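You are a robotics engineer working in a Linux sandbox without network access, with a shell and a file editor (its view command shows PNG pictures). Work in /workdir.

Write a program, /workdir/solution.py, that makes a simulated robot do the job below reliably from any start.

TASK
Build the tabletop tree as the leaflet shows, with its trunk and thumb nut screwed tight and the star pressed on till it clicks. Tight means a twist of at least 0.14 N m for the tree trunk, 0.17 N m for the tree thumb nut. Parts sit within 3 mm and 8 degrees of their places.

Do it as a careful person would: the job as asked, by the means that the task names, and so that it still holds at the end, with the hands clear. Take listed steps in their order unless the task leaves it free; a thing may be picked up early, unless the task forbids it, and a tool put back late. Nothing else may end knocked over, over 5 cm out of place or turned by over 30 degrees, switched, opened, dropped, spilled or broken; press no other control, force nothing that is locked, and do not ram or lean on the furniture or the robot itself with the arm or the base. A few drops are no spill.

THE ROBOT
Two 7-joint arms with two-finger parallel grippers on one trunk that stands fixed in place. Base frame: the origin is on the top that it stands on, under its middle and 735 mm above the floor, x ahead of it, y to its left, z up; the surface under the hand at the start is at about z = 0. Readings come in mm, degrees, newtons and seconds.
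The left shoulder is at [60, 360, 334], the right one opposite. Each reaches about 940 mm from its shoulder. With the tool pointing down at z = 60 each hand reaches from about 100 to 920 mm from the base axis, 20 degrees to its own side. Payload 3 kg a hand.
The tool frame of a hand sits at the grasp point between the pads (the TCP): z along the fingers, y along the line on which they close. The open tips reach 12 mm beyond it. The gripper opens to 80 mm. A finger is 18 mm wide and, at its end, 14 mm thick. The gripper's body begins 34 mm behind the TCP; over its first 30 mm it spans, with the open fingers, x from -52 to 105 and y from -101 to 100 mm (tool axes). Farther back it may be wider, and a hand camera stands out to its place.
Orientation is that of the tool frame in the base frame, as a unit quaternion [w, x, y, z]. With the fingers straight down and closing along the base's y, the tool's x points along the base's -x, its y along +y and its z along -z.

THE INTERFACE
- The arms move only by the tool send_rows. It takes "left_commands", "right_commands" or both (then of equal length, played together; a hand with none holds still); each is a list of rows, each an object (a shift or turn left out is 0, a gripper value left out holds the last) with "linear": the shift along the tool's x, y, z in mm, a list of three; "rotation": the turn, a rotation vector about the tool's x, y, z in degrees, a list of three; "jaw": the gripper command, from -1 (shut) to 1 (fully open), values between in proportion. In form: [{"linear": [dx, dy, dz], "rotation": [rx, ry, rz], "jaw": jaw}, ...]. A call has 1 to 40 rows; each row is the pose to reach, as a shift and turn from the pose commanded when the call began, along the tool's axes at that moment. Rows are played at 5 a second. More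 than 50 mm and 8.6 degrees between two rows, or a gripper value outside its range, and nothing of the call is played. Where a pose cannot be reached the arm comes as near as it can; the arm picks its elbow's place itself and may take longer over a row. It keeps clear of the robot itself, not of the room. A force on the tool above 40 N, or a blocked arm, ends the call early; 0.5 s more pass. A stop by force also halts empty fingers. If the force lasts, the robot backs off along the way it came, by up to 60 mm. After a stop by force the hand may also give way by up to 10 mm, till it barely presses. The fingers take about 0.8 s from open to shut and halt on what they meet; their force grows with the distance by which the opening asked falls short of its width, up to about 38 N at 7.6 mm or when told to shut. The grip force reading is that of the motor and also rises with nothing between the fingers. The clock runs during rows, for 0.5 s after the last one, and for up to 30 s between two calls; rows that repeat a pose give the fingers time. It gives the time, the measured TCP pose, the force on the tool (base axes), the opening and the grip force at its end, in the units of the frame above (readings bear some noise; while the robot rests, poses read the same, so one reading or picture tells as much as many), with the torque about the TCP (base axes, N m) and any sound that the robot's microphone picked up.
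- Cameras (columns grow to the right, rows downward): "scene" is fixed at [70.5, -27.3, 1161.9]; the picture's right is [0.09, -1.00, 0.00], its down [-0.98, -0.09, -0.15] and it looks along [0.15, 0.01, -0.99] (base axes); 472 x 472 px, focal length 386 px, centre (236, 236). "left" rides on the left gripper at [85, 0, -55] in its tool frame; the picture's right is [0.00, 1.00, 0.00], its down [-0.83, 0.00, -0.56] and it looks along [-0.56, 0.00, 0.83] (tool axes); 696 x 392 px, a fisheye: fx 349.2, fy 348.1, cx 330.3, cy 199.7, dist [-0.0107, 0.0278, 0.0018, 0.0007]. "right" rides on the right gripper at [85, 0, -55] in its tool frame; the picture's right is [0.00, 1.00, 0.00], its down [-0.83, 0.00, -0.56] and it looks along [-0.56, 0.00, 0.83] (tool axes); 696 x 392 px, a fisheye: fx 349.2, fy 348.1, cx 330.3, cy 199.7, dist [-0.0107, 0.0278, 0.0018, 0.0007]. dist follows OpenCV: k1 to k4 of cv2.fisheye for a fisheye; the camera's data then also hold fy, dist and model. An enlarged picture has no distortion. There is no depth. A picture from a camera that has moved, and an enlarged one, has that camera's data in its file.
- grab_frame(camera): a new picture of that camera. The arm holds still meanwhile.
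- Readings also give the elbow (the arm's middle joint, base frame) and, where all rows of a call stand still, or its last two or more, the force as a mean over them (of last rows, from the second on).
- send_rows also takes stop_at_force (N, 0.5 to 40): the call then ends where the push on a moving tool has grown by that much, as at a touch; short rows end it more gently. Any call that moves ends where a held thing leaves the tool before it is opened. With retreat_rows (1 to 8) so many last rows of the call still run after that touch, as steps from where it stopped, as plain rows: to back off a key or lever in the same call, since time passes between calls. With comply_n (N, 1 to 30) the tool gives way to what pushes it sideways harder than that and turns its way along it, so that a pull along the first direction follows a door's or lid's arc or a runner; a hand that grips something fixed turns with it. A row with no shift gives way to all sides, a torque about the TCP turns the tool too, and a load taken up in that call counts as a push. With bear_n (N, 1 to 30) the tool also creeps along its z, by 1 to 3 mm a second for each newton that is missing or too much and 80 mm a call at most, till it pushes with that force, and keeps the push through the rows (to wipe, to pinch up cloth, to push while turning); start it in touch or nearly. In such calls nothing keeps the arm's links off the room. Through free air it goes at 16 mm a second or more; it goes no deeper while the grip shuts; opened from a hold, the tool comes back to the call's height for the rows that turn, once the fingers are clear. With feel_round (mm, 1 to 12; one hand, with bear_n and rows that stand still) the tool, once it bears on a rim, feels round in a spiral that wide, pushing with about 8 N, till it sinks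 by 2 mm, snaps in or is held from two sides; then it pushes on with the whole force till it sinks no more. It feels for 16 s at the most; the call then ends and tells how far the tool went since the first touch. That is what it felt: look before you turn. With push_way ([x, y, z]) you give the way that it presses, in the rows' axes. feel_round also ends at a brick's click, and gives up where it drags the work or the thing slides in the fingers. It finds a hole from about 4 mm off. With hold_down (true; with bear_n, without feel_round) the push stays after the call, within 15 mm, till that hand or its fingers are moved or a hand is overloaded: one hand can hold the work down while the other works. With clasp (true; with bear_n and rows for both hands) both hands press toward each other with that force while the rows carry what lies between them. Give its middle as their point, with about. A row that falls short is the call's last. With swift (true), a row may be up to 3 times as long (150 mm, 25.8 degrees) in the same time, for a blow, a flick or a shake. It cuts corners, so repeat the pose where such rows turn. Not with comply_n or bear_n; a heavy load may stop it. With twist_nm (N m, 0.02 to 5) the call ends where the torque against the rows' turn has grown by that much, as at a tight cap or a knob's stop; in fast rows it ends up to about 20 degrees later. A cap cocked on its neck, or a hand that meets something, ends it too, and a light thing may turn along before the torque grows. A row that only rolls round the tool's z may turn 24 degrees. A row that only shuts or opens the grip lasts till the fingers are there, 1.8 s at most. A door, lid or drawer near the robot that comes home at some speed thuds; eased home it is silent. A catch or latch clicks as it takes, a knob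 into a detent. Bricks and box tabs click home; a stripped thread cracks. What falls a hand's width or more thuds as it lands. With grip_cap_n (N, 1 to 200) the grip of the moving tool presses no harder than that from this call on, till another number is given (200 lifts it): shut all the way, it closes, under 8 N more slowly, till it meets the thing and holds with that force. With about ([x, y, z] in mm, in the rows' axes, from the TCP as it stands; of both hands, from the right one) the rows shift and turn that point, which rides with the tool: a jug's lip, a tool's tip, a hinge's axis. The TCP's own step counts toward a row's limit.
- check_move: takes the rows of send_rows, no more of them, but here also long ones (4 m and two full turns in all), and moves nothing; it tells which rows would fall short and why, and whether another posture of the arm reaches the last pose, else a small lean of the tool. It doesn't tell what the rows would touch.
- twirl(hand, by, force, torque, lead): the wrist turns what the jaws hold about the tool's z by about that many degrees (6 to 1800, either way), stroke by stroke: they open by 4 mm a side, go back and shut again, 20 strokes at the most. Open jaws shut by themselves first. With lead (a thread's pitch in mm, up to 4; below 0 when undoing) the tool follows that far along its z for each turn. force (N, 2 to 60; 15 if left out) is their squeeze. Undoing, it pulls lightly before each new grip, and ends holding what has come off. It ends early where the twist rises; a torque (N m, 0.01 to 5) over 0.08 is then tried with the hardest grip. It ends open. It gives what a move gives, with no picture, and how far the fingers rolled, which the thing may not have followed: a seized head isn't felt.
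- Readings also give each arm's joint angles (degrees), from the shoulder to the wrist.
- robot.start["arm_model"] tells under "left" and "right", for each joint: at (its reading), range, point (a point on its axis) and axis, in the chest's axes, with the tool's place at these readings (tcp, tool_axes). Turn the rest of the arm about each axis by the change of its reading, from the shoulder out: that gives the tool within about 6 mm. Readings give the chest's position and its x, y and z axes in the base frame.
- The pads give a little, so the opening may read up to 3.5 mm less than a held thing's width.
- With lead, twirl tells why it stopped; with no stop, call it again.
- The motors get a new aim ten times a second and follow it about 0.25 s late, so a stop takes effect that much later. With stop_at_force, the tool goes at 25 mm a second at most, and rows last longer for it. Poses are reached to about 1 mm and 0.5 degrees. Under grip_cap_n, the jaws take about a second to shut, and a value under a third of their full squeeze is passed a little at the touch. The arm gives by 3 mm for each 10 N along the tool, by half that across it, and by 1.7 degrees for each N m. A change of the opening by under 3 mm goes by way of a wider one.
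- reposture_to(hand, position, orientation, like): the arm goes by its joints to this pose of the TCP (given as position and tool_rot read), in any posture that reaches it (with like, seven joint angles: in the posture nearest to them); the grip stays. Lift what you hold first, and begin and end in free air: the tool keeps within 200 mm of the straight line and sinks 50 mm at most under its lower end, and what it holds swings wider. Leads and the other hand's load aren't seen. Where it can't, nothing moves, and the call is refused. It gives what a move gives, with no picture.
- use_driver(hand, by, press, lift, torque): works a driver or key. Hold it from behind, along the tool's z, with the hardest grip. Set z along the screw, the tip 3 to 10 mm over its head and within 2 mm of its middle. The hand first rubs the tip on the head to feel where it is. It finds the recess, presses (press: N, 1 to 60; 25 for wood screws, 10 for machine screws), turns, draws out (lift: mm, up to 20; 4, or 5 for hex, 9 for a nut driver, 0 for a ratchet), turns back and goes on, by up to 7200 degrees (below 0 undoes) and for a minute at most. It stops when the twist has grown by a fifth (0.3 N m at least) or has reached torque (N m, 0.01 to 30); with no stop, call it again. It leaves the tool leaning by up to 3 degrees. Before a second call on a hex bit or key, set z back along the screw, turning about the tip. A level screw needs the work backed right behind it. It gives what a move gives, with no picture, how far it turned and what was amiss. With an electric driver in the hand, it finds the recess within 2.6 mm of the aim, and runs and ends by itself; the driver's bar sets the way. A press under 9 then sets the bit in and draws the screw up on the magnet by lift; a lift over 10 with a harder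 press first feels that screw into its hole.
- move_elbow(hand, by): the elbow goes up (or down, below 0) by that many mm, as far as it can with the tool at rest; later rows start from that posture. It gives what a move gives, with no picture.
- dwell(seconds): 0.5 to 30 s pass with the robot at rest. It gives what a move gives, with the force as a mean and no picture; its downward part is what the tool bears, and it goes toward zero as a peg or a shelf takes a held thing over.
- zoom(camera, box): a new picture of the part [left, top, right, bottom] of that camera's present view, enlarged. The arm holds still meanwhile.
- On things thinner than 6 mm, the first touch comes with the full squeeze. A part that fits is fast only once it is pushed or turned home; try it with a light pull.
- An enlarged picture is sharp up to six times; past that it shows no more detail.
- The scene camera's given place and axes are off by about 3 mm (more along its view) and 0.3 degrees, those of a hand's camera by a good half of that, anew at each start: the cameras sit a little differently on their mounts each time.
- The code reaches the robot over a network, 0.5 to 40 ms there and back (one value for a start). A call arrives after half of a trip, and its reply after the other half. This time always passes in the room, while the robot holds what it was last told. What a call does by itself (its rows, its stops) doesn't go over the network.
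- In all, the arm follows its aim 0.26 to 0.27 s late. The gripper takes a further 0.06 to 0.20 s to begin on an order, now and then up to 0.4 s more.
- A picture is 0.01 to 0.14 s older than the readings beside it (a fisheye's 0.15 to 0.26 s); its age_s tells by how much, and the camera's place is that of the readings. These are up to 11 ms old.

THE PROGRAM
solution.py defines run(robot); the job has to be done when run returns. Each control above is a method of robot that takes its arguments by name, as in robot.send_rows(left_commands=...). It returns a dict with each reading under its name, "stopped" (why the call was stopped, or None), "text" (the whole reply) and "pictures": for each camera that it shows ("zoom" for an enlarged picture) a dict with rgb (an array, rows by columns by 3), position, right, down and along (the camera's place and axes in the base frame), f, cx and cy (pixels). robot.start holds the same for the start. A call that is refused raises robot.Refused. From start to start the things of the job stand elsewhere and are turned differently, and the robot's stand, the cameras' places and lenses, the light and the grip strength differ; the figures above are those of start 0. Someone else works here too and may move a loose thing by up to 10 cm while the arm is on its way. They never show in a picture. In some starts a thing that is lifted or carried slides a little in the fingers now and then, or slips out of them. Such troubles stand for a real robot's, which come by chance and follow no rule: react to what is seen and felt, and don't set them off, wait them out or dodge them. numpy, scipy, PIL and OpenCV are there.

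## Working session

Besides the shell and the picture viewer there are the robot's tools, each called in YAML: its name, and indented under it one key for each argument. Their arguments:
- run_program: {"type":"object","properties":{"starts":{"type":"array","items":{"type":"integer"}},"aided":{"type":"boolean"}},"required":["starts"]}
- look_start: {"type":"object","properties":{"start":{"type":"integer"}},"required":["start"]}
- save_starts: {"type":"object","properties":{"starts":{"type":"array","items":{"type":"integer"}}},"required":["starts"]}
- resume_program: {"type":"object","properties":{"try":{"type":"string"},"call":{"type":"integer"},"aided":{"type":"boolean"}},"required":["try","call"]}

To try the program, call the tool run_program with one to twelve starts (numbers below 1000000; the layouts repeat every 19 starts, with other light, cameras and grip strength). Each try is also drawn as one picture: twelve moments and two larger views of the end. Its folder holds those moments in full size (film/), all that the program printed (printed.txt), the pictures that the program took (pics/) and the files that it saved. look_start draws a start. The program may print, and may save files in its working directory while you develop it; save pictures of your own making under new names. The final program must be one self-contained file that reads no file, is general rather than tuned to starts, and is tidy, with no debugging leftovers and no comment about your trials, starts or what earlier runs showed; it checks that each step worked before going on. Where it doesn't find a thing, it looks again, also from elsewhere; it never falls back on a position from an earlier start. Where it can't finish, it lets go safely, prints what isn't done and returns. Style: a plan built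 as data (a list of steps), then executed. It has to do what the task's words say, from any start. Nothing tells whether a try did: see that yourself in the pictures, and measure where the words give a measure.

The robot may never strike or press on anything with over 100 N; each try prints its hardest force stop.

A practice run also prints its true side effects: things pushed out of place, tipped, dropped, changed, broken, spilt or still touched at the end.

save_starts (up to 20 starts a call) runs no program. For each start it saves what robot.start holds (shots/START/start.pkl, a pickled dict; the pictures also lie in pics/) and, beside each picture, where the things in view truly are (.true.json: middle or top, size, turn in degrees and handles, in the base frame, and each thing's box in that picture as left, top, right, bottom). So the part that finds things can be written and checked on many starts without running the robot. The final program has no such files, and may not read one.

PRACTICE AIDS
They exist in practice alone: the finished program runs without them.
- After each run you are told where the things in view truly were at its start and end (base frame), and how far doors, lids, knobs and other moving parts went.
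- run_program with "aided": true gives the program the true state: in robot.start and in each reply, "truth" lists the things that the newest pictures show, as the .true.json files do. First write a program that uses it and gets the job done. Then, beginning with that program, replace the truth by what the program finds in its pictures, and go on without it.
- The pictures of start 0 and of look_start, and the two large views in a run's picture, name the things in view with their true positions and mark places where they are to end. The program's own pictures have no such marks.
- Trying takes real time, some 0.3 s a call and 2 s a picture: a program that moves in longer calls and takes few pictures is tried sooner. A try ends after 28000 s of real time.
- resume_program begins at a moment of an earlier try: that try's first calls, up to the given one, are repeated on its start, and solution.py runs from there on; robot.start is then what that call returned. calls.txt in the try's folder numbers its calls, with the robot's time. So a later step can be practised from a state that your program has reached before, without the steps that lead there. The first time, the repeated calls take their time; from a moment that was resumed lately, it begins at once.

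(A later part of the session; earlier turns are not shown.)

```bash
cd /workdir; sed -n 1,330p src/h_job.py
```

```text
# ---------------------------------------------------------------- the job

ATTEMPTS = 8
MOST_KNOCKS = 3  # hard stops after which it is no longer safe to go on
# Where a hole is tried for after each look.
PECKS = [[(0, 0), (0, 0)], [(0, 0), *ring(1.5, 0, 5)[:, 0, :2]], [(0, 0), *ring(2, 0, 6)[:, 0, :2]],
         ring(3.6, 0, 10)[:, 0, :2]]
# The sideways shifts that free a part which has caught on the rod.
WIGGLE = [(1.5, 0), (1.5, 0), (-1.5, 0), (-1.5, 0), (0, 0), (0, 1.5), (0, 1.5), (0, -1.5), (0, -1.5), (0, 0)]
THREAD_LENGTH, THREAD_PITCH = 27, 1
# The tool at the trunk's foot, leaning so that the rod passes the hand: drawn back, gripping, and while it turns.
FOOT_WAY = [pose @ holds([(-5.5, 0, 21, 28, 0)], [-49])[0].tool
            for pose in (shift(-25), UPRIGHT, turn(z=-15), turn(z=-30))]
# The tool with its shut fingertips on the base, leaning away from the rod.
STEADYING = {side: [replace(hold, tool=turn(z=side * yaw) @ hold.tool) for yaw in range(35, 95, 5)
                    for hold in holds([(radius, 0, BASE_TOP + 13, 0, 0) for radius in (60, 68)], (52, 61), 55)]
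             for side in (-1, 1)}
# The tool with its shut fingertips on a point.
DRAGGING = [Hold(pointing(yaw, pitch) @ shift(9 * np.sign(pitch), 0, -12), 0, abs(pitch) / 25, 0)
            for yaw in range(0, 360, 15) for pitch in (0, 20, 40, -20)]


class Job(World):
    """The steps of the work. Each raises Trouble if its check fails."""

    def __init__(self, robot, parts):
        super().__init__(robot, parts)
        self.grudges = collections.Counter()

    def first_ways(self, arms, grips):
        """Each hold with each arm, disliked the more the oftener it has failed."""
        return [Way(hold.cost + hold.grudges[arm], arm, hold) for arm in arms for hold in grips]

    def all_holds(self, part):
        return self.first_ways(self.arms, part.holds)

    def seatings(self, part, space, before):
        """The ways to bring a part to its seat. What is screwed on is held from above, with the wrist wound back."""
        before = [way for way in before if not part.screwed or lean(UPSIDE_DOWN @ way.hold.tool) < 7]
        found = ways(before, space, self.seat(part), part.twins, max(part.fall, 1))
        return [replace(way, pose=self.about_rod(90 * part.screwed) @ way.pose) for way in found]

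    def space_at(self, part):
        """The space as it will be when it is a part's turn."""
        earlier = [other for other in self.parts[:self.parts.index(part)] if not other.placed]
        things = [thing for thing in self.things(part) if thing not in earlier]
        return Space(things + [Thing(other.shape, self.seat(other)) for other in earlier], self.floor)

    def free_spots(self, part, space, rest):
        """Poses in which a part would rest on the table well clear of all else, the handiest first."""
        places = grid(280, 520, 0, step=35) + (440, 0, 0)
        places[:, 2] = self.floor.at(places)
        places = places[(places[:, 2] < CLUTTER_TOP) & (norm((places - origin(self.base.pose))[:, :2]) > 190)]
        poses = np.array([shift(*place) @ turn(z=yaw) @ rest
                          for place in places for yaw in ((0, 45, 90, 135) if len(part.twins) == 2 else [0])])
        floors = self.floor.at(np.array([apply(pose, part.shape.corners * (1.15, 1.8, 1)) for pose in poses]))
        poses = poses[(np.ptp(floors, axis=1) == 0) & (space.lifts(space.hand[-1:], poses, part.shape)[0] < 5)]
        room = norm(poses[:, None, :3, 3] - [thing.middle for thing in self.things(part)]).min(1).clip(0, 140)
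        return poses[np.argsort(norm(poses[:, :3, 3] - (400, 0, 0)) / 6 - room)]

    def detour(self, part, takes, space, then):
        """The best way to set a part down elsewhere, with what it costs in all. then gives the ways on from a spot."""
        best, tried = (np.inf, None), []
        for spot in self.free_spots(part, space, part.rests[0]):
            if len(tried) < (12 if best[1] else 30) and all(rows_between(spot, other, 9) > 5 for other in tried):
                tried.append(spot)
                puts = ways(takes, space, spot, part.twins)
                if least(puts) < best[0]:
                    best = min(best, (least(puts) + then(spot), puts[0]), key=lambda item: item[0])
        return best

    def takings(self, part, space):
        """The ways to lift a part from where it is."""
        before = self.all_holds(part)
        takes = ways(before, space, part.pose, part.twins)
        if least(takes) > 5 and len(part.twins) == 2:
            takes = cheapest_first(takes + swung_ways(before, space, part))
        return takes

    def improve(self, part):
        """Gives the best way to take a part to the tree in its turn, and a way to move it first if that is better."""
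        later = self.space_at(part)
        seatings = self.seatings(part, later, self.all_holds(part))
        direct = ways(seatings, later, part.pose, part.twins)
        if least(direct) > least(seatings) + 4.5 and part.shape is not STAR:
            now = self.space(part)
            cost, put = self.detour(part, self.takings(part, now)[:12], now,
                                    lambda spot: least(ways(seatings, later, spot, part.twins)))
            if cost + 1 < least(direct):
                return None, put
        return (direct or [None])[0], None

    def choose(self, part):
        """Lets another part of the same shape stand in for one that is hard to take as yet."""
        alike = [other for other in self.parts if other.shape is part.shape and other.pose is not None]
        alike = [other for other in alike if not self.on_rod(other)]
        if len(alike) > 1 and part in alike:
            best = min(alike, key=lambda other: max(5, least(self.takings(other, self.space(other)))))
            part.pose, best.pose = best.pose, part.pose

    def make_room(self, current):
        """Moves parts out of the way that the growing tree would make hard to take."""
        for part in self.parts[self.parts.index(current) + 1:]:
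            if part.pose is not None and norm((part.middle - self.base.middle)[:2]) < 220:
                now, later = (least(self.takings(part, space)) for space in (self.space(part), self.space_at(part)))
                if later > now + 2:
                    self.relocate(part, self.improve(part)[1])

    def relocate(self, part, put):
        if put:
            self.take(part, put.before)
            self.set_down(put)

    def fetch(self, part):
        """Gets a part into a hold in which it can go on the tree, by way of another spot or hand if need be."""
        for arm in self.arms:
            if arm.part:
                self.clear_for(arm)
                return arm
        for _ in range(4 * (part.fumbles < 3)):
            take, put = self.improve(part)
            if take:
                return self.take(part, take)
            if put:
                self.relocate(part, put)
            elif not self.takings(part, self.space(part)):
                if not self.clear_around(part):
                    break
            elif way := self.passing(part):
                return self.hand_over(part, way)
            else:
                break
        self.drag(part)
        raise Trouble("it could not be gripped where it lay")

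    def clear_around(self, part):
        """Moves away a loose neighbour that keeps the hand from a part, and tells whether there was one."""
        loose = [other for other in self.things(part) if other in self.parts and not other.placed]
        fixed = [thing for thing in self.things(part) if thing not in loose]
        for way, other in itertools.product(self.takings(part, Space(fixed, self.floor))[:1], loose):
            if not ways([way], Space([*fixed, other], self.floor), way.pose, [UPRIGHT]):
                space = self.space(other)
                put = self.detour(other, self.takings(other, space)[:12], space, lambda spot: 0)[1]
                if put:
                    self.relocate(other, put)
                    return True
        return False

    def drags(self, part):
        """The ways to slide a part over the table with the fingertips, each with the shift that it gives the part."""
        space, skin = self.space(part), apply(part.pose, part.shape.skin)
        top = shift(*skin[skin[:, 2] > skin[:, 2].max() - 2, :2].mean(0), skin[:, 2].max())
        presses = ways(self.first_ways(self.arms, DRAGGING), space, top, [UPRIGHT], 1)[:25]
        for move in np.vstack([ring(length, 0, 12)[:, 0] for length in (45, 100, 160)]):
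            path = np.array([shift(*move * share) for share in np.linspace(0, 1, 14)])
            lifts = space.lifts(space.hand[:1], path @ part.pose, part.shape)[0]
            if lifts[3:].max() < 5:
                free = (way for way in presses
                        if np.isfinite(space.rate(way.arm.reach, path @ way.tool, 0, 1, [0])[0]).all())
                for way in itertools.islice(free, 1):
                    then = least(self.takings(replace(part, pose=path[-1] @ part.pose), space))
                    yield way.cost + min(then, 30) + norm(move) / 100, way, move

    def drag(self, part):
        """Slides a part to where it can be gripped more easily."""
        _, way, move = min(self.drags(part), key=first, default=(0, None, None))
        before, part.fumbles = part.middle, 0
        try:
            if way:
                arm = way.arm
                way.hold.grudges[arm] += 1.5
                self.clear_for(arm)
                arm.jaws(80)
                self.sight(arm, part, way.tool)
                tool = shift(*part.middle - before) @ way.tool
                arm.travel(up(30, tool), self.space(), 0)
                if arm.feel(up(-8, tool), 3, 2) and arm.pose[2, 3] < tool[2, 3] + 8:
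                    arm.bear([arm.aim] * 5 + straight(arm.aim, shift(*move) @ arm.aim, 8), 6)
                arm.move(up(45, arm.pose))
        finally:
            part.pose = None

    def passing(self, part):
        space = self.space(part)
        return meeting(self.takings(part, space)[:40], self.seatings(part, space, self.all_holds(part)))

    def hand_over(self, part, way):
        giver, taker = self.take(part, way.before), way.arm
        way.hold.grudges[taker] += 1.5
        giver.travel(way.pose @ giver.hold.tool, self.space())
        self.sight_held(giver)
        tool = giver.pose @ inv(giver.hold.tool) @ way.hold.tool
        taker.travel(tool @ shift(z=-140), opening=way.hold.opening)
        taker.move(tool @ shift(z=-40))
        try:
            if taker.feel(tool, 4, 3):
                raise Trouble("the hand met something")
            taker.grip(way.hold.width)
            taker.part, taker.hold = part, way.hold
            giver.let_go(14)
        finally:
            free = taker if giver.part else giver
            free.move(free.aim @ shift(z=-140))
            self.park(free)
        return taker

    def take(self, part, way):
        """Grips a part, and lifts it unless it is on the rod."""
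        arm, twin, loose = way.arm, inv(part.pose) @ way.pose, not self.on_rod(part)
        self.clear_for(arm)
        way.hold.grudges[arm] += 1.5
        part.fumbles += 1
        if loose:
            arm.jaws(80)
            self.sight(arm, part, way.tool)
        again = ways([way], self.space(part), part.pose, [twin], way.short + 2.5)
        if not again:
            raise Misjudged("no room for the hand")
        tool = again[0].tool
        arm.travel(up(45, tool), self.space(), way.hold.opening)
        if arm.feel(up(18, tool), 4, 4) or arm.feel(tool, 3, 2):
            if arm.pose[2, 3] > tool[2, 3] + 3:
                arm.move(up(45, arm.aim))
                part.pose = None
                raise Trouble("the hand met something")
            arm.move(up(1, arm.aim))
        pose, part.pose = again[0].pose, None
        arm.grip(way.hold.width)
        x, _, z = origin(inv(pose @ way.hold.tool) @ arm.pose)
        arm.part, arm.hold = part, Hold(way.hold.tool @ shift(x, 0, z), way.hold.width)
        if loose:
            self.lift(arm)
        way.hold.grudges[arm] -= 1.5
        part.fumbles = 0
        return arm

    def lift(self, arm):
        """Lifts what has been gripped, and puts it back if something hangs on to it."""
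        start = arm.aim
        if arm.play([up(20, start)], step=8) or arm.read("wrist_force")[2] < -5:
            arm.feel(start, 15, 2)
            arm.let_go(14)
            arm.move(up(45, arm.aim))
            raise Trouble("it does not come free")

    def set_down(self, way):
        arm, part = way.arm, way.arm.part
        tool = way.pose @ arm.hold.tool
        arm.travel(up(40, tool), self.space())
        arm.feel(up(6, tool), 4, 4) or arm.feel(up(-8, tool), 2.5, 1)
        arm.let_go(14)
        part.pose = way.pose
        arm.move(up(45, arm.aim))

    def put_away(self, arm):
        """Sets down what a hand holds, at any free spot."""
        self.sight_held(arm)
        space = self.space()
        for rest in resting(arm.part.shape, UPRIGHT) + arm.part.rests[1:]:
            for spot in self.free_spots(arm.part, space, rest)[:60]:
                puts = ways([Way(0, arm, arm.hold)], space, spot, arm.part.twins, 6)
                if least(puts) < 6:
                    return self.set_down(puts[0])
        raise Trouble("no room to set it down")

    def turn_over(self, part):
        """Stands a ring on its rim, and lays it down on its other face."""
        middle = shift(*part.shape.middle)
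        for rest in reversed(part.rests):
            space = self.space(part)
            takes = ways(self.all_holds(part), space, part.pose, ALL_TURNS)
            puts = ((put, spot) for spot in self.free_spots(part, space, rest)[:25]
                    for put in ways(takes, space, spot, ALL_TURNS)[:1])
            put, spot = min(puts, key=lambda item: item[0].cost, default=(None, None))
            if not put:
                raise Trouble("no room to turn it over")
            self.relocate(part, put)
            part.pose = spot @ middle @ turn(y=180 * (rest is not part.rests[0])) @ inv(middle)
            part.inverted = False

    def seating(self, arm):
        """The best way to bring what a hand holds to its seat."""
        found = self.seatings(arm.part, self.space(), [Way(0, arm, arm.hold)])
        if not found or not arm.hold.sure:
            arm.hold = replace(arm.hold, sure=False)
            raise Misjudged("it sits badly in the fingers")
        return found[0]

    def bring(self, part):
        """Fetches a part and finds the tip that it goes on. Gives the arm that holds it."""
        arm = self.fetch(part)
        self.sight_tip(arm, self.seating(arm).tool)
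        return arm

    def enter(self, arm):
        """Sets the held part's hole over the tip. Gives the way on down to its seat."""
        part = arm.part
        part.offered = True
        for pecks in PECKS:
            self.sight_held(arm)
            way = self.seating(arm)
            seat = way.pose
            level = up(part.rim, seat @ way.hold.tool)
            arm.travel(up(24, level), self.space())
            for peck in [] if arm.feel(up(6, level), 4, 3) else pecks:
                way.pose = shift(*peck) @ seat
                level = up(part.rim, way.pose @ way.hold.tool)
                arm.move(up(2.5, level))
                arm.feel(up(-6, level), 3.5, 0.8)
                if arm.pose[2, 3] < level[2, 3] - 3.3:
                    if self.sunk(arm, way):
                        return way
                    break
            arm.move(up(40, level))
        arm.hold = replace(arm.hold, sure=False)
        raise Trouble("the hole was not found")

    def sunk(self, arm, way):
        """Whether a part has gone down over the tip with the hand, rather than pivoted in the fingers."""
        if arm.part.lopsided:
            self.sight_held(arm)
        if (arm.pose @ inv(arm.hold.tool))[2, 3] > way.pose[2, 3] + arm.part.rim - 3:
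            return False
        arm.hold = way.hold
        return True

    def regrip(self, part):
        """Takes hold of a part that is on the rod, and turns it into line. Gives the way on down to its seat."""
        height, yaw = self.offset(part)
        if part.shape is not COLLAR:  # any other part tells where the rod is, about as well as that was known
```

```bash
cd /workdir; sed -n 330,620p src/h_job.py; cat tmp/mock.py
```

```text
        if part.shape is not COLLAR:  # any other part tells where the rod is, about as well as that was known
            self.move_tree(shift(*0.7 * (origin(part.pose) - origin(self.base.pose))[:2]))
        space, seat = self.space(part), self.seat(part)
        part.pose = up(height, seat @ turn(z=yaw))
        takes = cheapest_first(take for way in self.seatings(part, space, self.all_holds(part))[:30]
                               for take in ways([way], space, part.pose, [inv(seat) @ way.pose]))
        if not takes:
            raise Trouble("no way to take hold of it on the rod")
        arm, way = self.take(part, takes[0]), takes[0].before
        way.hold = arm.hold
        with contextlib.suppress(Trouble):
            arm.play([up(height + 0.5, self.about_rod(angle) @ way.pose @ way.hold.tool)
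                      for angle in np.linspace(yaw, 0, 2 + int(abs(yaw) / 3))])
        return way

    def offset(self, part):
        """How far a part on the rod is above its seat, and how far it is turned out of line."""
        miss = inv(self.seat(part)) @ part.pose
        return miss[2, 3], wrap(heading(miss), 180) * (len(part.twins) == 2)

    def inspect(self, part, way):
        """Looks at a part that has been let go on the rod, and tells whether it sits in its place."""
        arm, tool, part.pose = way.arm, way.tool, self.seat(part)
        views = self.stereo(arm, part, tool, 25)
        part.pose = None
        if not self.find_on_rod(part, views, 36):
            views = self.stereo(arm, self.parts[0], up(part.rim + 40, way.pose @ way.hold.tool), part.shape.radius)
            if not self.find_on_rod(part, views):
                raise Trouble("it is not on the tree")
        height, yaw = self.offset(part)
        part.placed = abs(height) < 2.6 and abs(yaw) < 5
        if part.placed:
            part.pose = self.seat(part)
        return part.placed

    def lower(self, arm, tool, force, step):
        """Lowers a part along the rod, wiggling it where it catches. Tells whether it got down."""
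        for _ in range(5):
            if arm.aim[2, 3] < tool[2, 3] + 0.5 or not arm.feel(tool, force, step) or arm.aim[2, 3] < tool[2, 3] + 2.5:
                return True
            arm.play([shift(x, y, -1.2) @ arm.aim for x, y in WIGGLE])
        return False

    def slide(self, part, way):
        """Takes a part slowly past the end of the rod's thread, quickly along the rod, and slowly to its seat."""
        arm, tool = way.arm, way.pose @ way.hold.tool
        stages = [(part.rim - THREAD_LENGTH - 5, 3, 1), (way.short + (17 if part.mouth else 4), 6, 4), (-1, 4, 1.2)]
        with contextlib.suppress(Trouble):
            for height, force, step in stages:
                if not self.lower(arm, up(max(height, way.short if way.short > 1 else -1), tool), force, step):
                    break
        if arm.part and arm.pose[2, 3] - tool[2, 3] > max(part.rim - 14, way.short + 3):
            arm.move(up(part.rim + 20, tool))
            raise Trouble("it does not go down the rod")
        arm.let_go()

    def thread(self, part):
        """Slides a part down the rod, and sets it right if it does not come to sit in its place."""
        if self.on_rod(part):
            way = self.any_seating(part)
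        else:
            way = self.enter(self.bring(part))
            self.slide(part, way)
        for _ in range(3):
            if self.inspect(part, way):
                return
            way = self.regrip(part)
            self.slide(part, way)
        raise Trouble("it does not sit in its place")

    def any_seating(self, part):
        """A way for an empty hand to come to a part's seat, with the other arm parked."""
        found = self.seatings(part, self.space(part), self.all_holds(part))
        if not found:
            raise Trouble("its place is out of reach")
        self.clear_for(found[0].arm)
        return found[0]

    def pressing(self, helper):
        """The best way to press on the base with the arm well clear of a hand that works on the rod."""
        place, presses = origin(self.base.pose), self.first_ways([helper], STEADYING[helper.reach.side])
        found = ways(presses, self.space(self.base), shift(*place), [UPRIGHT], 1)
        if not found:
            raise Trouble("no room for both hands")
        balls = helper.reach.solve(np.array([way.tool for way in found]))[2]
        gaps = norm(balls[:, :, None] - place - np.outer(range(240, 440, 40), (0, 0, 1))).min((1, 2))
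        return found[np.argmin([way.cost for way in found] + ((215 - gaps).clip(0) / 25) ** 2)]

    @contextlib.contextmanager
    def steadied(self, arm):
        """The other hand presses on the base while this one works on the rod. This one leaves first."""
        helper = self.other(arm)
        press = self.pressing(helper)
        press.hold.grudges[helper] += 1
        try:
            self.park(arm)
            helper.travel(up(25, press.tool), self.space(), 0)
            if not helper.feel(up(-10, press.tool), 3, 2) or helper.pose[2, 3] > press.tool[2, 3] + 5:
                raise Trouble("the fingers did not find the base")
            helper.bear([helper.aim] * 8, 18)
            yield
        finally:
            for leaving in (arm, helper):
                with contextlib.suppress(Trouble):
                    leaving.move(up(50, leaving.pose))
                    self.park(leaving)

    def catch_thread(self, arm):
        """Lowers a held part till its thread catches. Gives the way on down to its seat."""
        part, way = arm.part, self.enter(arm)
        for _ in range(2):
            arm.feel(up(-3, way.tool), 4, 1)
        if part.shape is NUT and arm.pose[2, 3] < way.tool[2, 3] + 2.5:
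            arm.play([up(part.rim + 5, way.tool)], step=3)
            part.inverted, arm.hold = True, replace(arm.hold, sure=False)
            raise Misjudged("its thread does not catch")
        return way

    @contextlib.contextmanager
    def spun_down(self, part):
        """Spins a part down its thread while the base is steadied. Gives the way that the spinning hand has come."""
        if self.on_rod(part):
            way = self.any_seating(part)
            self.sight_tip(way.arm, way.tool)
            way.pose = shift(*origin(self.seat(part)) - origin(way.pose)) @ way.pose
        else:
            way = self.seating(self.bring(part))
        arm = way.arm
        with self.steadied(arm):
            arm.travel(up(part.rim + 60, way.tool), self.space(), None if arm.part else way.hold.opening)
            if arm.part:
                way = self.catch_thread(arm)
            elif arm.feel(up(self.offset(part)[0], way.tool), 3, 3):
                raise Trouble("the hand met something")
            height, stopped = max(0, arm.pose[2, 3] - way.tool[2, 3]), False
            part.pose = up(height, self.seat(part))
            while height > -1.2 and not stopped:
                stopped = arm.twirl(350, THREAD_PITCH)
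                height -= THREAD_PITCH * 350 / 360
                arm.move(up(max(0, height), way.tool))
            part.pose = self.seat(part)
            yield way

    def tighten(self, arm, width, torque, stroke, push):
        """Grips and turns about the rod, pressing down. Tells whether the part withstands the torque, twice."""
        try:
            arm.grip(width)
            rod = apply(inv(arm.pose), (*origin(self.base.pose)[:2], arm.pose[2, 3])) * (1, 0, 1)
            for sweep in (stroke, 6):
                arm.bear([arm.aim] * 5, push)
                axis = shift(*apply(arm.aim, rod))
                poses = [axis @ turn(z=-angle) @ inv(axis) @ arm.aim for angle in np.arange(1.5, sweep + 1, 1.5)]
                if not arm.bear(poses, push, twist_nm=torque) or "torque" not in arm.reading["stopped"]:
                    return False
            return True
        finally:
            arm.let_go(14)

    def screw_trunk(self, part, torque):
        """Spins the trunk on by its rod, then tightens it by its foot, which gives the fingers more purchase."""
        with self.spun_down(part):
            pass
        for _ in range(5):
            arm, frame = self.foot_grip(part)
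            self.clear_for(arm)
            arm.travel(up(60, frame @ FOOT_WAY[0]), self.space(), 50)
            if arm.feel(frame @ FOOT_WAY[0], 4, 4) or arm.feel(frame @ FOOT_WAY[1], 3, 2):
                arm.move(up(10, frame @ FOOT_WAY[0]))
                raise Trouble("the hand met something")
            arm.move(frame @ FOOT_WAY[1])
            try:
                part.placed = self.tighten(arm, 28, torque, 24, 12)
            finally:
                arm.move(up(3, arm.pose @ inv(FOOT_WAY[1]) @ FOOT_WAY[0]))
            if part.placed:
                return
        raise Trouble("it does not get tight")

    def foot_grip(self, part):
        """The arm and the side from which the trunk's foot is best turned."""
        frames, space = part.pose @ np.array(ALL_TURNS), self.space(part)
        costs = {(arm, side): cost / len(FOOT_WAY) + self.grudges[arm, side] for arm in self.arms for side, cost in
                 enumerate(sum(space.rate(arm.reach, frames @ tool, 50, 0.5)[0] for tool in FOOT_WAY))}
        arm, side = min(costs, key=costs.get)
        if np.isinf(costs[arm, side]):
            raise Trouble("no room to grip the foot")
        self.grudges[arm, side] += 1
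        return arm, frames[side]

    def screw_nut(self, part, torque):
        """Spins the nut on and tightens it. If it has slid past the thread, it is turned over first."""
        if part.inverted and not self.on_rod(part):
            self.turn_over(part)
        with self.spun_down(part) as way:
            for _ in range(8):
                way.arm.glide(way.tool)
                if self.tighten(way.arm, way.hold.width, torque, 40, 2):
                    break
            else:
                raise Trouble("it does not get tight")
        if not self.inspect(part, way):
            raise Trouble("it does not sit in its place")

    def press_star(self, part, force):
        """Presses the star on till it clicks, or till it bears the force at its seat."""
        way = self.regrip(part) if self.on_rod(part) else self.enter(self.bring(part))
        arm, home = way.arm, False
        arm.clicked = False
        with contextlib.suppress(Trouble):
            while not home and arm.aim[2, 3] > way.tool[2, 3] - 10:
                arm.play([up(-1, arm.aim)], step=0.5)
                home = arm.read("wrist_force")[2] > (force / 3 if arm.clicked else force)
        arm.let_go()
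        part.placed = self.inspect(part, way) and home
        if not part.placed:
            raise Trouble("it has not clicked into its place")

    def carry_out(self, action, part, *details):
        """Tries a step till it is done or an earlier one is seen undone. After any trouble it looks anew."""
        doubtful = False
        for _ in range(ATTEMPTS):
            if sum(arm.knocks for arm in self.arms) >= MOST_KNOCKS:
                break
            try:
                for arm in self.arms:
                    if arm.part and not (arm.part is part and arm.hold.sure):
                        self.put_away(arm)
                if self.floor is None:
                    self.look_for(self.base, *self.parts)
                elif doubtful or part.pose is None:
                    self.look_for(self.base, part)
                if part is not self.due:
                    return True
                if not any(arm.part for arm in self.arms):
                    self.choose(part)
                    self.make_room(part)
                action(self, part, *details)
                return True
            except Trouble as trouble:
                print(f"{part.name}: {trouble}")
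                doubtful = not isinstance(trouble, Misjudged)
        return False

    def withdraw(self):
        for arm in self.arms:
            with contextlib.suppress(Trouble):
                if arm.part:
                    self.put_away(arm)
            with contextlib.suppress(Trouble):
                self.park(arm)


def make_plan():
    """The leaflet's steps, each an action, a part and the action's details."""
    plan = [(Job.screw_trunk, trunk(), 0.25), (Job.thread, round_part("collar", "red", COLLAR, BASE_TOP, fall=165))]
    for tier, (size, length) in enumerate([("longest", 190), ("long", 155), ("short", 120), ("shortest", 85)]):
        level = BASE_TOP + 28 + 40 * tier
        if tier:
            plan.append((Job.thread, round_part("bead", "wood", BEAD, level - 14, fall=110)))
        plan += [(Job.thread, bough(size, colour, length, level)) for colour in ("dark", "pale")]
    plan.append((Job.screw_nut, round_part("thumb nut", "gold", NUT, level + 26), 0.28))
    plan.append((Job.press_star, star(), 20))
    return plan


def run(robot):
    plan = make_plan()
    job = Job(robot, [part for _, part, *_ in plan])
    for _ in range(len(plan) + ATTEMPTS):
        if not job.due or not job.carry_out(*plan[job.parts.index(job.due)]):
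            break
    job.withdraw()
    undone = [part.name for part in job.parts if not part.placed]
    print("Not done: " + ", ".join(undone) if undone else "The tree is built.")
"""dry run with a kinematic robot and no vision: catches python errors, limits, wall and self contact"""
exec(open('/workdir/tw.py').read())
def follow(R,q,pose,n=3):
    for _ in range(n):
        T,p,a=R.forward(q); J=np.hstack([np.cross(np.radians(a),origin(T)-p)/4,a]).T
        e=np.r_[(origin(pose)-origin(T))/4,untwist(pose@inv(T))[3:]]
        if norm(e)<0.05: break
        d=J.T@np.linalg.solve(J@J.T+1e-3*np.eye(6),e); q=q+d/max(1,abs(d).max()/15)
    return q
RANGE=np.array(st['arm_model']['left']['range'])
def who():
    f=sys._getframe(); N=[]
    while f: N.append(f.f_code.co_name); f=f.f_back
    return '<'.join(n for n in N if n not in('who','note','check','send_rows','call','play','move','<module>','reposture_to','carry_out','__enter__','__exit__'))
class Mock:
    class Refused(Exception): pass
    def __init__(s):
        s.start=st; s.r={k:v for k,v in st.items() if k!='pictures'}; s.P={}; s.t=0; s.calls=0; s.J=None; s.q={h:np.array(st[h+'_joint angles']) for h in('left','right')}; s.worst={}; s.body={}; s.swings=0
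    def note(s,key,v,extra=''):
        if v<s.worst.get(key,(1e9,))[0]: s.worst[key]=(round(float(v)),who()+' '+s.part+extra)
    def check(s,h,q):
        a=s.J.arms[h=='right']; T,p,ax=a.reach.forward(q); s.q[h]=q
        m=np.minimum(q-RANGE[:,0],RANGE[:,1]-q); s.note('limit',m.min(),' j%d'%(m.argmin()+1))
        s.note('q6',abs(q[5]))
        if h=='left': s.note('wall',s.wall-max(p[3,1]+55*abs(ax[3,1])+62,p[4,1]+60))
        s.body[h]=np.vstack([np.linspace(p[0],p[3],5),np.linspace(p[3],p[4],6),np.linspace(p[6]-107*T[:3,2],origin(T)-34*T[:3,2],5)])
        if len(s.body)==2 and 'hand_over' not in who(): s.note('arms',norm(s.body['left'][:,None]-s.body['right']).min())
        return T
    def out(s,h,P,stopped=None):
        s.calls+=1; s.t+=0.6; s.P[h]=P; r=dict(s.r); r[h+'_position']=origin(P).tolist(); r[h+'_tool_rot']=np.roll(Rotation.from_matrix(P[:3,:3]).as_quat(),1).tolist()
        r[h+'_joint angles']=s.q[h].tolist(); r[h+'_wrist_force']=[0,0,8*('press_star' in who())]; r[h+'_ft_torque']=[0,0,0.3]
        r[h+'_elbow']=s.J.arms[h=='right'].reach.forward(s.q[h])[1][3].tolist(); r['stopped']=stopped; r['text']='heard: snap'; s.r=r; return r
    def pose(s,h): return s.P.get(h,s.J.arms[h=='right'].pose)
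    def send_rows(s,**k):
        h='left' if 'left_commands' in k else 'right'; R=k[h+'_commands']; P0=s.pose(h); assert 0<len(R)<=40; prev=P0; s.t+=0.2*len(R); a=s.J.arms[h=='right']
        for P in [P0@twist(r['linear']+r['rotation']) for r in R]:
            d=untwist(inv(prev)@P); assert norm(d[:3])<50 and norm(d[3:])<8.6,d; prev=P
            T=s.check(h,follow(a.reach,s.q[h],P)); s.note('-miss',-norm(origin(T)-origin(P)))
        if 'jaw' in R[-1]:
            g=(R[-1]['jaw']+1)*40; f=sys._getframe(3); s.r[h+'_finger_gap']=f.f_locals['width'] if f.f_code.co_name=='grip' else g
        stop='torque' if 'twist_nm' in k or (k.get('stop_at_force') and s.r[h+'_finger_gap']==0) else None
        return s.out(h,prev,stop)
    def reposture_to(s,hand,position,orientation,like):
        s.t+=3; s.swings+=1; a=s.J.arms[hand=='right']; T=np.array([s.check(hand,q) for q in np.linspace(s.q[hand],like,12)]); p=T[:,:3,3]
        s.note('-sink',p[:,2].min()-min(p[0,2],p[-1,2])); s.note('-bow',-norm(np.cross(p-p[0],unit(p[-1]-p[0]))).max())
        sp=s.J.space(); s.note('-air',-sp.headroom(a,T).max()); s.note('-hit',-sp.hand_lifts(T,[s.r[hand+'_finger_gap']]*12)[2].max().clip(0))
        return s.out(hand,make_pose(Rotation.from_quat(np.roll(orientation,-1)).as_matrix(),position))
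    def twirl(s,hand,by,**k): s.r[hand+'_finger_gap']+=8; s.t+=by/16; return s.out(hand,s.pose(hand))
    def move_elbow(s,hand,by): print('   move_elbow',by,who()); return dict(s.r,stopped=None)
    def dwell(s,seconds): s.t+=0.5; return dict(s.r,stopped=None)
Arm.look=lambda *a:fake(*a) if os.environ.get('WATCH') else None
World.sight=lambda s,arm,part,tool:s.stereo(arm,part,tool,12)
World.sight_tip=lambda s,arm,tool:s.stereo(arm,Thing(ROD_TIP if s.on_rod(s.parts[0]) else STUD,s.seat(s.parts[0])),tool,14,s.parts[0])
_sh=World.sight_held
def fake(arm,*a):
    return View(dict(rgb=np.zeros((696,696,3),np.uint8)+90,f=600,cx=348,cy=348),arm.camera,arm.pose,arm.riders(arm.pose))
def sh(s,arm):
    if not arm.part.lopsided or not os.environ.get('WATCH'): return
    w=s.other(arm); tip=Thing(ROD_TIP,s.seat(s.parts[0])); grip,held=arm.riders(arm.pose)
    eye=Eye(w.camera,w.pose,[grip,Thing(HAND,arm.pose)]+w.riders(w.pose))
    balls=arm.reach.solve(arm.pose[None])[2][0]; e=origin(eye.pose)
    gap=lambda p:norm(np.cross(balls-e,unit(p-e))).min()
    print('    %s %s pitch %.0f tip %.2f (%.0f) held %.2f (%.0f) dist %.0f side %.0f'%(who()[:12],arm.part.name,untwist(arm.hold.tool@inv(pointing(0,0)))[4],eye.share(tip.shape,tip.pose,[held]),gap(origin(tip.pose)+(0,0,190)),eye.share(held.shape,held.pose),gap(held.middle),norm(e-held.middle),np.degrees(np.arcsin(abs(unit(e-held.middle)@held.pose[:3,0])))))
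    if os.environ['WATCH']=='2': w.skew=np.eye(4); _sh(s,arm)
World.sight_held=sh
BAD=set(map(int,os.environ.get('BAD','').split()))
def fr(s,part,*a):
    i=s.parts.index(part); part.pose=s.seat(part)
    if i in s.bad: s.bad.remove(i); part.pose=up(max(3,part.rim-27)*(i%2),part.pose@turn(z=20))
    return True
World.find_on_rod=fr
def lf(s,*a):
    print('   look_for')
    for p,pose in zip(s.parts,s.first):
        if p.pose is None and p not in [a.part for a in s.arms]: p.pose=pose
World.look_for=lf
Arm.zoom=lambda *a:None
for nm in ('clear_around','relocate','hand_over'):
    def w(f,nm):
        def g(s,part,*a):
            if (not a or a[0]) and nm!='relocate': print('   ',nm,part.name,part.middle.round(),a and origin(a[0].pose).round())
            return f(s,part,*a)
        return g
    setattr(Job,nm,w(getattr(Job,nm),nm))
if os.environ.get('NOCHOOSE'): Job.choose=lambda *a:None
if __name__=='__main__':
  for n in sys.argv[1:]:
    W=world(int(n)); plan=make_plan(); M=Mock(); J=M.J=Job(M,[p[1] for p in plan]); J.floor,J.fixtures,J.base=W.floor,W.fixtures,W.base; M.wall=J.base.pose[1,3]+695; J.bad=set(BAD)
    for a,b in zip(J.parts,W.parts): a.pose=b.pose
    if n=='17': p=J.parts[11]; p.pose=shift(139,63,0)@turn(z=-78)@p.rests[1]
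    J.first=[p.pose for p in J.parts]
    t0=time.time(); print('layout',n); M.part='survey'
    for sv in SURVEYS: J.survey(sv)
    for step in plan:
        M.part=step[1].name
        if not J.carry_out(*step): print('FAILED',step[1].name); step[1].placed=True; step[1].pose=J.seat(step[1])
    J.withdraw(); print('  sim %.0f'%M.t,'calls',M.calls,'swings',M.swings,'cpu %.0f'%(time.time()-t0))
    LIM={'q6':4,'limit':8,'wall':15,'arms':175,'-miss':-2,'-sink':-35,'-bow':-170,'-air':-15,'-hit':-1}
    print('  ',{k:v[0] for k,v in M.worst.items()})
    for k,v in M.worst.items():
        if v[0]<LIM[k]: print('    ',k,v,flush=True)
```

```bash
cd /workdir; cat src/b_shapes.py src/f_arm.py
```

```text
# ---------------------------------------------------------------- shapes


def line(start, end, spacing):
    """Samples of a straight edge, each a point and a direction."""
    start, end = np.array(start, float), np.array(end, float)
    count = max(1, round(norm(end - start) / spacing))
    points = start + np.outer((np.arange(count) + 0.5) / count, end - start)
    return np.stack([points, np.tile(unit(end - start), (count, 1))], 1)


def ring(radius, z, count=48):
    """Samples of a round edge about the z axis."""
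    angle = np.arange(count) * 2 * np.pi / count
    cos, sin = np.cos(angle), np.sin(angle)
    return np.stack([np.c_[radius * cos, radius * sin, 0 * cos + z], np.c_[-sin, cos, 0 * cos]], 1)


def drum(radius, low, high):
    return np.vstack([ring(radius, z, 16)[:, 0] for z in (low, high)])


def box(xs, ys, zs):
    return np.stack(np.meshgrid(xs, ys, zs), -1).reshape(-1, 3).astype(float)


def slab(profile, half):
    """The corners of a profile in x and z that is drawn out along y."""
    return np.array([(x, y, z) for x, z in profile for y in (-half, half)], float)


def slab_edges(profile, half, spacing):
    edges = []
    for (x0, z0), (x1, z1) in zip(profile, profile[1:] + profile[:1]):
        edges += [line((x0, y, z0), (x1, y, z1), spacing) for y in (-half, half)]
        edges.append(line((x0, -half, z0), (x0, half, z0), spacing))
    return edges


def surface(corners, spacing):
    """Points spread over a convex solid."""
    points = []
    for a, b, c in corners[ConvexHull(corners).simplices]:
        count = int(max(norm(b - a), norm(c - a), norm(c - b)) / spacing * 2) + 1
        u, v = np.array(np.triu_indices(count + 1)) / count
        points.append(a + np.outer(u, b - a) + np.outer(1 - v, c - a))
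    points = np.vstack([corners, *points])
    return points[np.unique(np.round(points / spacing), axis=0, return_index=True)[1]]


class Shape:
    """Convex solids, the edges that show in a picture, and barrels whose sides show too.

    A dark shape is known to be darker than what lies around it.
    """

    def __init__(self, solids, edges=(), barrels=(), dark=False, spacing=4.0):
        self.planes = [np.unique(ConvexHull(s).equations.round(5), axis=0) for s in solids]
        self.edges = np.vstack([np.zeros((0, 2, 3)), *edges])
        points = np.vstack([*solids, self.edges[:, 0]])
        self.corners = points[ConvexHull(points).vertices]
        self.skin = np.vstack([surface(s, spacing) for s in solids])
        self.middle = (self.corners.min(0) + self.corners.max(0)) / 2
        self.radius = norm(self.corners - self.middle).max()
        self.barrels, self.dark = barrels, dark

    def outline(self, eye):
        """The edge samples that are seen from eye."""
        edges = [self.edges]
        for ends, count in self.barrels:
            if norm(eye[:2]) > 2 * ends[0][0]:
                for side in (-1, 1):
                    angle = np.arctan2(eye[1], eye[0]) + side * np.arccos(ends[0][0] / norm(eye[:2]))
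                    start, end = [(r * np.cos(angle), r * np.sin(angle), z) for r, z in ends[::side]]
                    edges.append(line(start, end, (ends[1][1] - ends[0][1]) / count))
        edges = np.vstack(edges)
        return edges[~self.hides(edges[:, 0], eye, -0.3)]

    def distance(self, points):
        """A lower bound of the distance from the shape to the nearest of some points, 30 mm at most."""
        points = points[((points > self.corners.min(0) - 30) & (points < self.corners.max(0) + 30)).all(1)]
        return min((planes[:, :3] @ points.T + planes[:, 3:]).max(0).min(initial=30) for planes in self.planes)

    def hides(self, points, eye, margin):
        """Which points lie behind the shape, grown by margin, as seen from eye."""
        hidden = np.zeros(len(points), bool)
        if (norm(np.cross(unit(points - eye), self.middle - eye)) > self.radius + 5).all():
            return hidden
        for planes in self.planes:
            near = points @ planes[:, :3].T + planes[:, 3] - margin
            far = planes[:, :3] @ eye + planes[:, 3] - margin
            share = near / (near - far + 1e-12)
            enter = np.where(near > 0, np.where(far > 0, 2, share), 0).max(1)
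            leave = np.where((near <= 0) & (far > 0), share, 1).min(1)
            hidden |= enter < leave
        return hidden


def turned_shape(low, high, *rings):
    """A round part whose side runs from low to high, with further rings; each is a radius and a height."""
    edges = [ring(radius, z) for radius, z in (low, high, *rings)]
    return Shape([np.vstack([ring(*end, 16)[:, 0] for end in (low, high)])], edges, [((low, high), 8)])


def bough_shape(length, notch_up):
    slope = [(length / 2, 0), (length / 2, 3.7), (length / 2 - 26, 26)]
    if notch_up:
        half, web = slope + [(9.4, 26), (7.4, 24), (7.4, 13)], (0, 13)
    else:
        half, web = [(7.4, 13), (7.4, 2), (9.4, 0)] + slope, (13, 26)
    profile = half + [(-x, z) for x, z in reversed(half)]
    wings = [slab([(side * x, z) for x, z in half + [(7.4, 2 * web[0])]], 7) for side in (-1, 1)]
    edges = slab_edges(profile, 7, 3) + [ring(3.5, z, 24) for z in web]
    return Shape(wings + [box((-12, 12), (-7, 7), web)], edges)


def star_shape():
    angles, radii = np.radians(np.arange(10) * 36), np.tile([29.6, 13.3], 5)
    profile = list(zip(radii * np.sin(angles), 26 + radii * np.cos(angles)))
    rays = [slab([(0, 26), profile[i - 1], profile[i], profile[i + 1]], 5.9) for i in range(0, 10, 2)]
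    return Shape(rays + [drum(5.5, 0, 16)], slab_edges(profile, 5.9, 2) + [ring(5.5, 0, 16)])


def rod_shape(low, top, count, *solids):
    """A 6 mm rod with a chamfered tip."""
    edges = [ring(1.9, top, 24), ring(2.9, top - 1.5, 32)]
    return [drum(2.9, low, top - 1.5), *solids], edges, [(((2.9, low), (2.9, top - 1.5)), count)]


def trunk_shape():
    solids, edges, barrels = rod_shape(FOOT_TOP, TRUNK_TOP, 70, drum(13.9, 0, FOOT_TOP))
    edges += [ring(13.9, 0), ring(13.9, FOOT_TOP)]
    return Shape(solids, edges, barrels + [(((13.9, 0), (13.9, FOOT_TOP)), 12)], spacing=3)


BASE_TOP, STUD_TOP, FOOT_TOP, TRUNK_TOP = 26, 10, 26, 197
BASE = Shape([drum(75, 0, BASE_TOP)], [ring(75, BASE_TOP, 120), ring(75, 0, 120)], dark=True, spacing=6)
STUD = Shape(*rod_shape(0, STUD_TOP, 16))
ROD_TIP = Shape(*rod_shape(TRUNK_TOP - 60, TRUNK_TOP, 45))
TRUNK, STAR = trunk_shape(), star_shape()
COLLAR = turned_shape((27, 0), (25, 20), (15.2, 0), (15.2, 20))
BEAD = turned_shape((12, 0.8), (12, 13.2), (4.3, 0), (4.3, 14), (3.5, 0.8), (3.5, 13.2))
NUT = turned_shape((12.2, 0.6), (12.2, 9.4), (11.85, 0), (11.85, 10), (4.05, 0), (4.05, 10))
LEAFLET = Shape([slab([(0, 0), (150, 265), (205, 0)], 210)],
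                [line((0, -210, 0), (0, 210, 0), 5)] + [line((0, y, 0), (150, y, 265), 5) for y in (-210, 210)],
                spacing=10)

PAD_EDGES = np.array([
    [(8.9, 1.5, 8.8), (8.9, 8.5, 8.85)], [(8.9, 9.25, 8), (8.9, 9.35, -5.4)],
    [(-8.6, 1, -6.1), (-8.6, 7, -6.25)], [(8.9, 14.05, 7.6), (8.9, 14.1, -2.9)],
    [(8.15, 8.2, -6.2), (-7.85, 8.2, -6.2)], [(-8.6, 8.25, -7.7), (-8.6, 12.05, -15.2)]])
PAD = 2.5  # the middle of a pad along the tool's z
HAND = Shape([
    np.vstack([box((-19, 19), (-102, 102), [-34]), box((-32, 32), (-102, 102), [-100])]),
    box((-52.5, -20), (-17, 17), (-44.5, -90)),
    slab([(25, -89), (68, -72), (68, -92), (25, -110)], 10),
    slab([(68, -72), (78, -59), (88, -52.5), (97, -49), (104.5, -60), (95, -92), (68, -92)], 16),
    drum(46, -100, -160), box((-22, 22), (-100, 100), (-125, -160))], spacing=6)
FINGER_SOLIDS = [box((-9, 9), (0, 14.5), (-7, 12)),
                 np.vstack([box((-9, 9), (7.5, 16), [-7]), box((-10.5, 10.5), (14, 27), (-24, -36))])]
FINGER = Shape(FINGER_SOLIDS, spacing=3)
COLUMN, MAST = Shape([drum(95, 0, 410)], spacing=8), Shape([drum(35, 0, 900)], spacing=8)


def both_fingers(items, gap):
    return [(item + (0, gap / 2, 0)) * (1, side, 1) for item in items for side in (-1, 1)]


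@functools.lru_cache(None)
def fingers(gap):
    return Shape(both_fingers(FINGER_SOLIDS, gap), spacing=30)


OPEN_PADS = Shape([drum(1, 0, 1)], [line(*edge, 0.5) for edge in both_fingers(PAD_EDGES, 80)])


# ---------------------------------------------------------------- an arm


def up(height, pose):
    return shift(z=height) @ pose


def straight(start, goal, step=ROW_SHIFT):
    """Poses a row apart on the straight way to the goal."""
    change, count = untwist(inv(start) @ goal), max(1, int(np.ceil(rows_between(start, goal, step) - 0.01)))
    return [start @ twist(change * (i + 1) / count) for i in range(count)]


class Arm:
    """One arm with its hand, its camera, and the part that it holds."""

    def __init__(self, robot, side):
        self.robot, self.side, self.reading = robot, side, robot.start
        self.reach = Reach(robot.start["arm_model"][side], robot.start["chest position"])
        self.camera = Camera(robot.start["pictures"][side], self.pose)
        self.aim, self.doubt = self.pose, 1.0  # the commanded pose, as far as it is known
        self.part = self.hold = None
        self.skew = shift()  # the shift that sets right what the camera sees of the tree when the arm is parked
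        self.still = self.clicked = False
        self.knocks = 0

    def read(self, name):
        return np.array(self.reading[f"{self.side}_{name}"], float)

    @property
    def pose(self):
        return make_pose(Rotation.from_quat(np.roll(self.read("tool_rot"), -1)).as_matrix(), self.read("position"))

    def riders(self, tool):
        """The fingers, and the part in them if there is one, at a pose of the tool."""
        riders = [Thing(fingers(round(float(self.read("finger_gap")))), tool)]
        return riders + [Thing(self.part.shape, tool @ inv(self.hold.tool))] if self.part else riders

    def call(self, control, goal=None, **options):
        """Uses a control of the robot and tells why it was stopped, if it was."""
        try:
            self.reading = getattr(self.robot, control)(**options)
        except self.robot.Refused as refusal:
            self.reading = self.robot.dwell(seconds=0.5)
            self.aim = self.pose
            raise Trouble(f"{control} was refused: {refusal}")
        self.still = control == "dwell"
        self.clicked |= bool(re.search("heard.*(snap|click)", self.reading["text"]))
        self.knocks += "passed its limit" in (self.reading["stopped"] or "")
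        if goal is not None and not self.reading["stopped"]:
            self.aim, self.doubt = goal, self.doubt + 0.02 + rows_between(self.aim, goal, 150) ** 2 / 4
        elif not self.still:
            self.aim, self.doubt = self.pose, 0.25
        if self.part and self.read("finger_gap") < max(self.hold.width - 6, self.hold.width / 3):
            name, self.part = self.part.name, None
            raise Trouble(f"the {name} has left the fingers")
        return self.reading["stopped"]

    def rows(self, poses, opening=None):
        jaw = {} if opening is None else {"jaw": float(np.clip(opening / 40 - 1, -1, 1))}
        steps = (untwist(inv(self.aim) @ pose).tolist() for pose in poses)
        return {f"{self.side}_commands": [{"linear": step[:3], "rotation": step[3:], **jaw} for step in steps]}

    def play(self, poses, opening=None, step=ROW_SHIFT, **options):
        """Moves through poses on straight lines, and tells whether something stopped it."""
        poses = [pose for ends in zip([self.aim, *poses], poses) for pose in straight(*ends, step)]
        while True:
            far = [i for i, pose in enumerate(poses) if norm(untwist(inv(self.aim) @ pose)[3:]) > 150]
            count = min(40, len(poses), *far)
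            if self.call("send_rows", poses[count - 1], **self.rows(poses[:count], opening), **options):
                return True
            if rows_between(self.pose, poses[count - 1], 12) > 1:
                self.aim = self.pose
                raise Trouble(f"the {self.side} hand fell short")
            if count == len(poses):
                return False
            poses = straight(self.aim, poses[count], step) + poses[count + 1:]

    def move(self, *poses, opening=None):
        """Moves through free air and comes to rest, where the measured pose corrects the commanded one."""
        if self.play([*poses, poses[-1]], opening):
            raise Trouble(f"the {self.side} arm was stopped: {self.reading['stopped']}")
        if norm(self.read("wrist_force")) < 2.5:
            miss = untwist(inv(self.aim) @ self.pose)
            gain = 1 if norm(miss[:3]) > 2.5 else self.doubt / (self.doubt + 0.25)
            self.aim, self.doubt = self.aim @ twist(gain * miss), 0.25 * gain

    def feel(self, goal, force, step):
        """Moves in short rows till the goal or a touch, and tells whether there was one."""
        way = unit(origin(goal) - origin(self.aim))
        touched = self.play([goal], step=step, stop_at_force=force)
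        if touched and "row's line" in self.reading["text"]:
            self.aim = shift(*way * (way @ (origin(self.pose) - origin(goal)))) @ goal
        return touched

    def bear(self, poses, force, **options):
        """Moves through poses while pressing down, and keeps pressing. Tells whether something stopped it."""
        stopped = self.play(poses, bear_n=force, hold_down=True, push_way=(-self.aim[2, :3]).tolist(), **options)
        self.doubt = 9
        return stopped

    def glide(self, *corners, opening=None):
        """Moves on straight lines, and pauses at each corner so as not to cut it."""
        corners = [b for a, b in zip([self.aim, *corners], corners) if rows_between(a, b) > 0.02]
        if corners or opening is not None:
            self.move(*np.repeat(corners or [self.aim], 2, 0)[:-1], opening=opening)

    def swing(self, goal):
        """Goes by the joints, in stages over which the tool keeps near a straight line."""
        start, end = self.read("joint angles"), self.reach.posture(goal)
        for angles in np.linspace(start, end, int(abs(end - start)[:6].max() / 55) + 2)[1:]:
            pose = self.reach.forward(angles)[0]
            if self.call("reposture_to", hand=self.side, position=origin(pose).tolist(), like=angles.tolist(),
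                         orientation=np.roll(Rotation.from_matrix(pose[:3, :3]).as_quat(), 1).tolist()):
                raise Trouble(f"the {self.side} arm was stopped: {self.reading['stopped']}")

    def free_glide(self, start, goal, space):
        """The start and the goal, raised so that the straight way between them is free."""
        way = np.array([start, *straight(start, goal)])
        lifts = space.headroom(self, way) if space and rows_between(start, goal) > 0.01 else 0
        level = np.where(lifts > 1, way[:, 2, 3] + lifts, 0).max()
        return [up(max(0, level - end[2, 3]), end) for end in (start, goal)]

    def free_swing(self, start, goal, space):
        """The start and the goal, raised so that the way by the joints between them is free."""
        ends = [start, goal]
        while space:
            a, b = self.reach.posture(ends[0], self.read("joint angles")), self.reach.posture(ends[1])
            way = [self.reach.forward(angles)[0] for angles in np.linspace(a, b, 8 + int(abs(b - a).max() / 4))]
            lifts = space.headroom(self, np.array(way))
            if lifts.max() < 2:
                break
            nearer = int(2 * lifts.argmax() >= len(way))
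            ends[nearer] = up(lifts.max() + 6, ends[nearer])
        return ends

    def raise_elbow(self):
        sag = self.reach.solve(self.aim[None])[2][0, -1, 2] - self.read("elbow")[2]
        if sag > 60:
            with contextlib.suppress(Trouble):
                self.call("move_elbow", hand=self.side, by=float(sag))

    def travel(self, goal, space=None, opening=None):
        """Goes up, over what stands in the way, and down to the goal. Long ways go by the joints."""
        self.raise_elbow()
        if rows_between(self.aim, goal) < 3:
            return self.glide(*self.free_glide(self.aim, goal, space), goal, opening=opening)
        leaving = self.free_glide(self.aim, self.reach.handy(self.aim), space)
        coming = self.free_glide(self.reach.handy(goal), goal, space)
        start, end = self.free_swing(leaving[1], coming[0], space)
        self.glide(*leaving, start)
        for _ in range(3):  # the way by the joints depends on where the arm has put its elbow meanwhile
            start, end = self.free_swing(self.aim, end, space)
            self.glide(start)
        self.swing(end)
        self.glide(*coming, goal, opening=opening)

    def jaws(self, opening):
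        self.call("send_rows", self.aim, **self.rows([self.aim], opening))

    def grip(self, width):
        """Shuts the fingers on something that is expected to be so wide."""
        self.jaws(0)
        if not max(width - 4.5, width / 2) < self.read("finger_gap") < width + 2:
            raise Trouble(f"the fingers shut to {self.read('finger_gap')} mm, not on {width:.0f} mm")

    def let_go(self, margin=10):
        self.part = None
        self.jaws(self.read("finger_gap") + margin)

    def twirl(self, by, lead):
        """Spins what is between the fingers and leaves it, then rolls back. Tells whether the twist stopped it."""
        wrist, self.part = self.read("joint angles")[6], None
        try:
            return self.call("twirl", hand=self.side, by=by, force=20, lead=lead)
        except Trouble:
            self.let_go()
            raise
        finally:
            back = self.reach.side * (self.read("joint angles")[6] - wrist)
            self.glide(*(self.aim @ turn(z=angle) for angle in np.linspace(0, back, 3)))

    def zoom(self, box):
        if not self.still:
            self.call("dwell", seconds=0.5)
        picture = self.robot.zoom(camera=self.side, box=[int(v) for v in box])["pictures"]["zoom"]
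        return View(picture, self.camera, self.pose, self.riders(self.pose))

    def look(self, thing, margin):
        """An enlarged picture of a thing and the margin around it."""
        points = apply(thing.pose, thing.shape.corners)[:, None] + grid(1, 1, 0, step=1) * margin
        pixels = self.camera.pixels(apply(inv(Eye(self.camera, self.pose, ()).pose), points.reshape(-1, 3)))
        low, high = pixels.min(0).clip(0, self.camera.size), pixels.max(0).clip(0, self.camera.size)
        half = np.clip((high - low).max() / 2, 50, self.camera.size.min() / 2)
        middle = ((low + high) / 2).clip(half, self.camera.size - half)
        return self.zoom([*(middle - half), *(middle + half)])

    def calibrate(self):
        """Finds how the camera really sits on the hand, from the open fingers. Tells whether it could."""
        self.camera.fix = np.eye(4)
        views = [self.zoom(box) for box in ((110, 262, 240, 392), (430, 262, 560, 392))]
        for view in views:
            view.screens = []
        eye, tool = views[0].pose, views[0].tool
        rough = search(OPEN_PADS, [tool], views, grid(8, 8, 6, step=0.8) @ eye[:3, :3].T)[0][1]
        start = inv(eye) @ tool @ inv(rough) @ eye
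        step = adjust(OPEN_PADS, views, lambda x, view: eye @ inv(start @ twist(x)) @ inv(eye) @ tool,
                      (2, 2, 2, 0.1, 0.1, 0.3), (2, 1.5, 1, 0.6, 0.4, 0.3))
        self.camera.fix = start @ twist(step)
        return agreement(OPEN_PADS, tool, views) > 0.65
```

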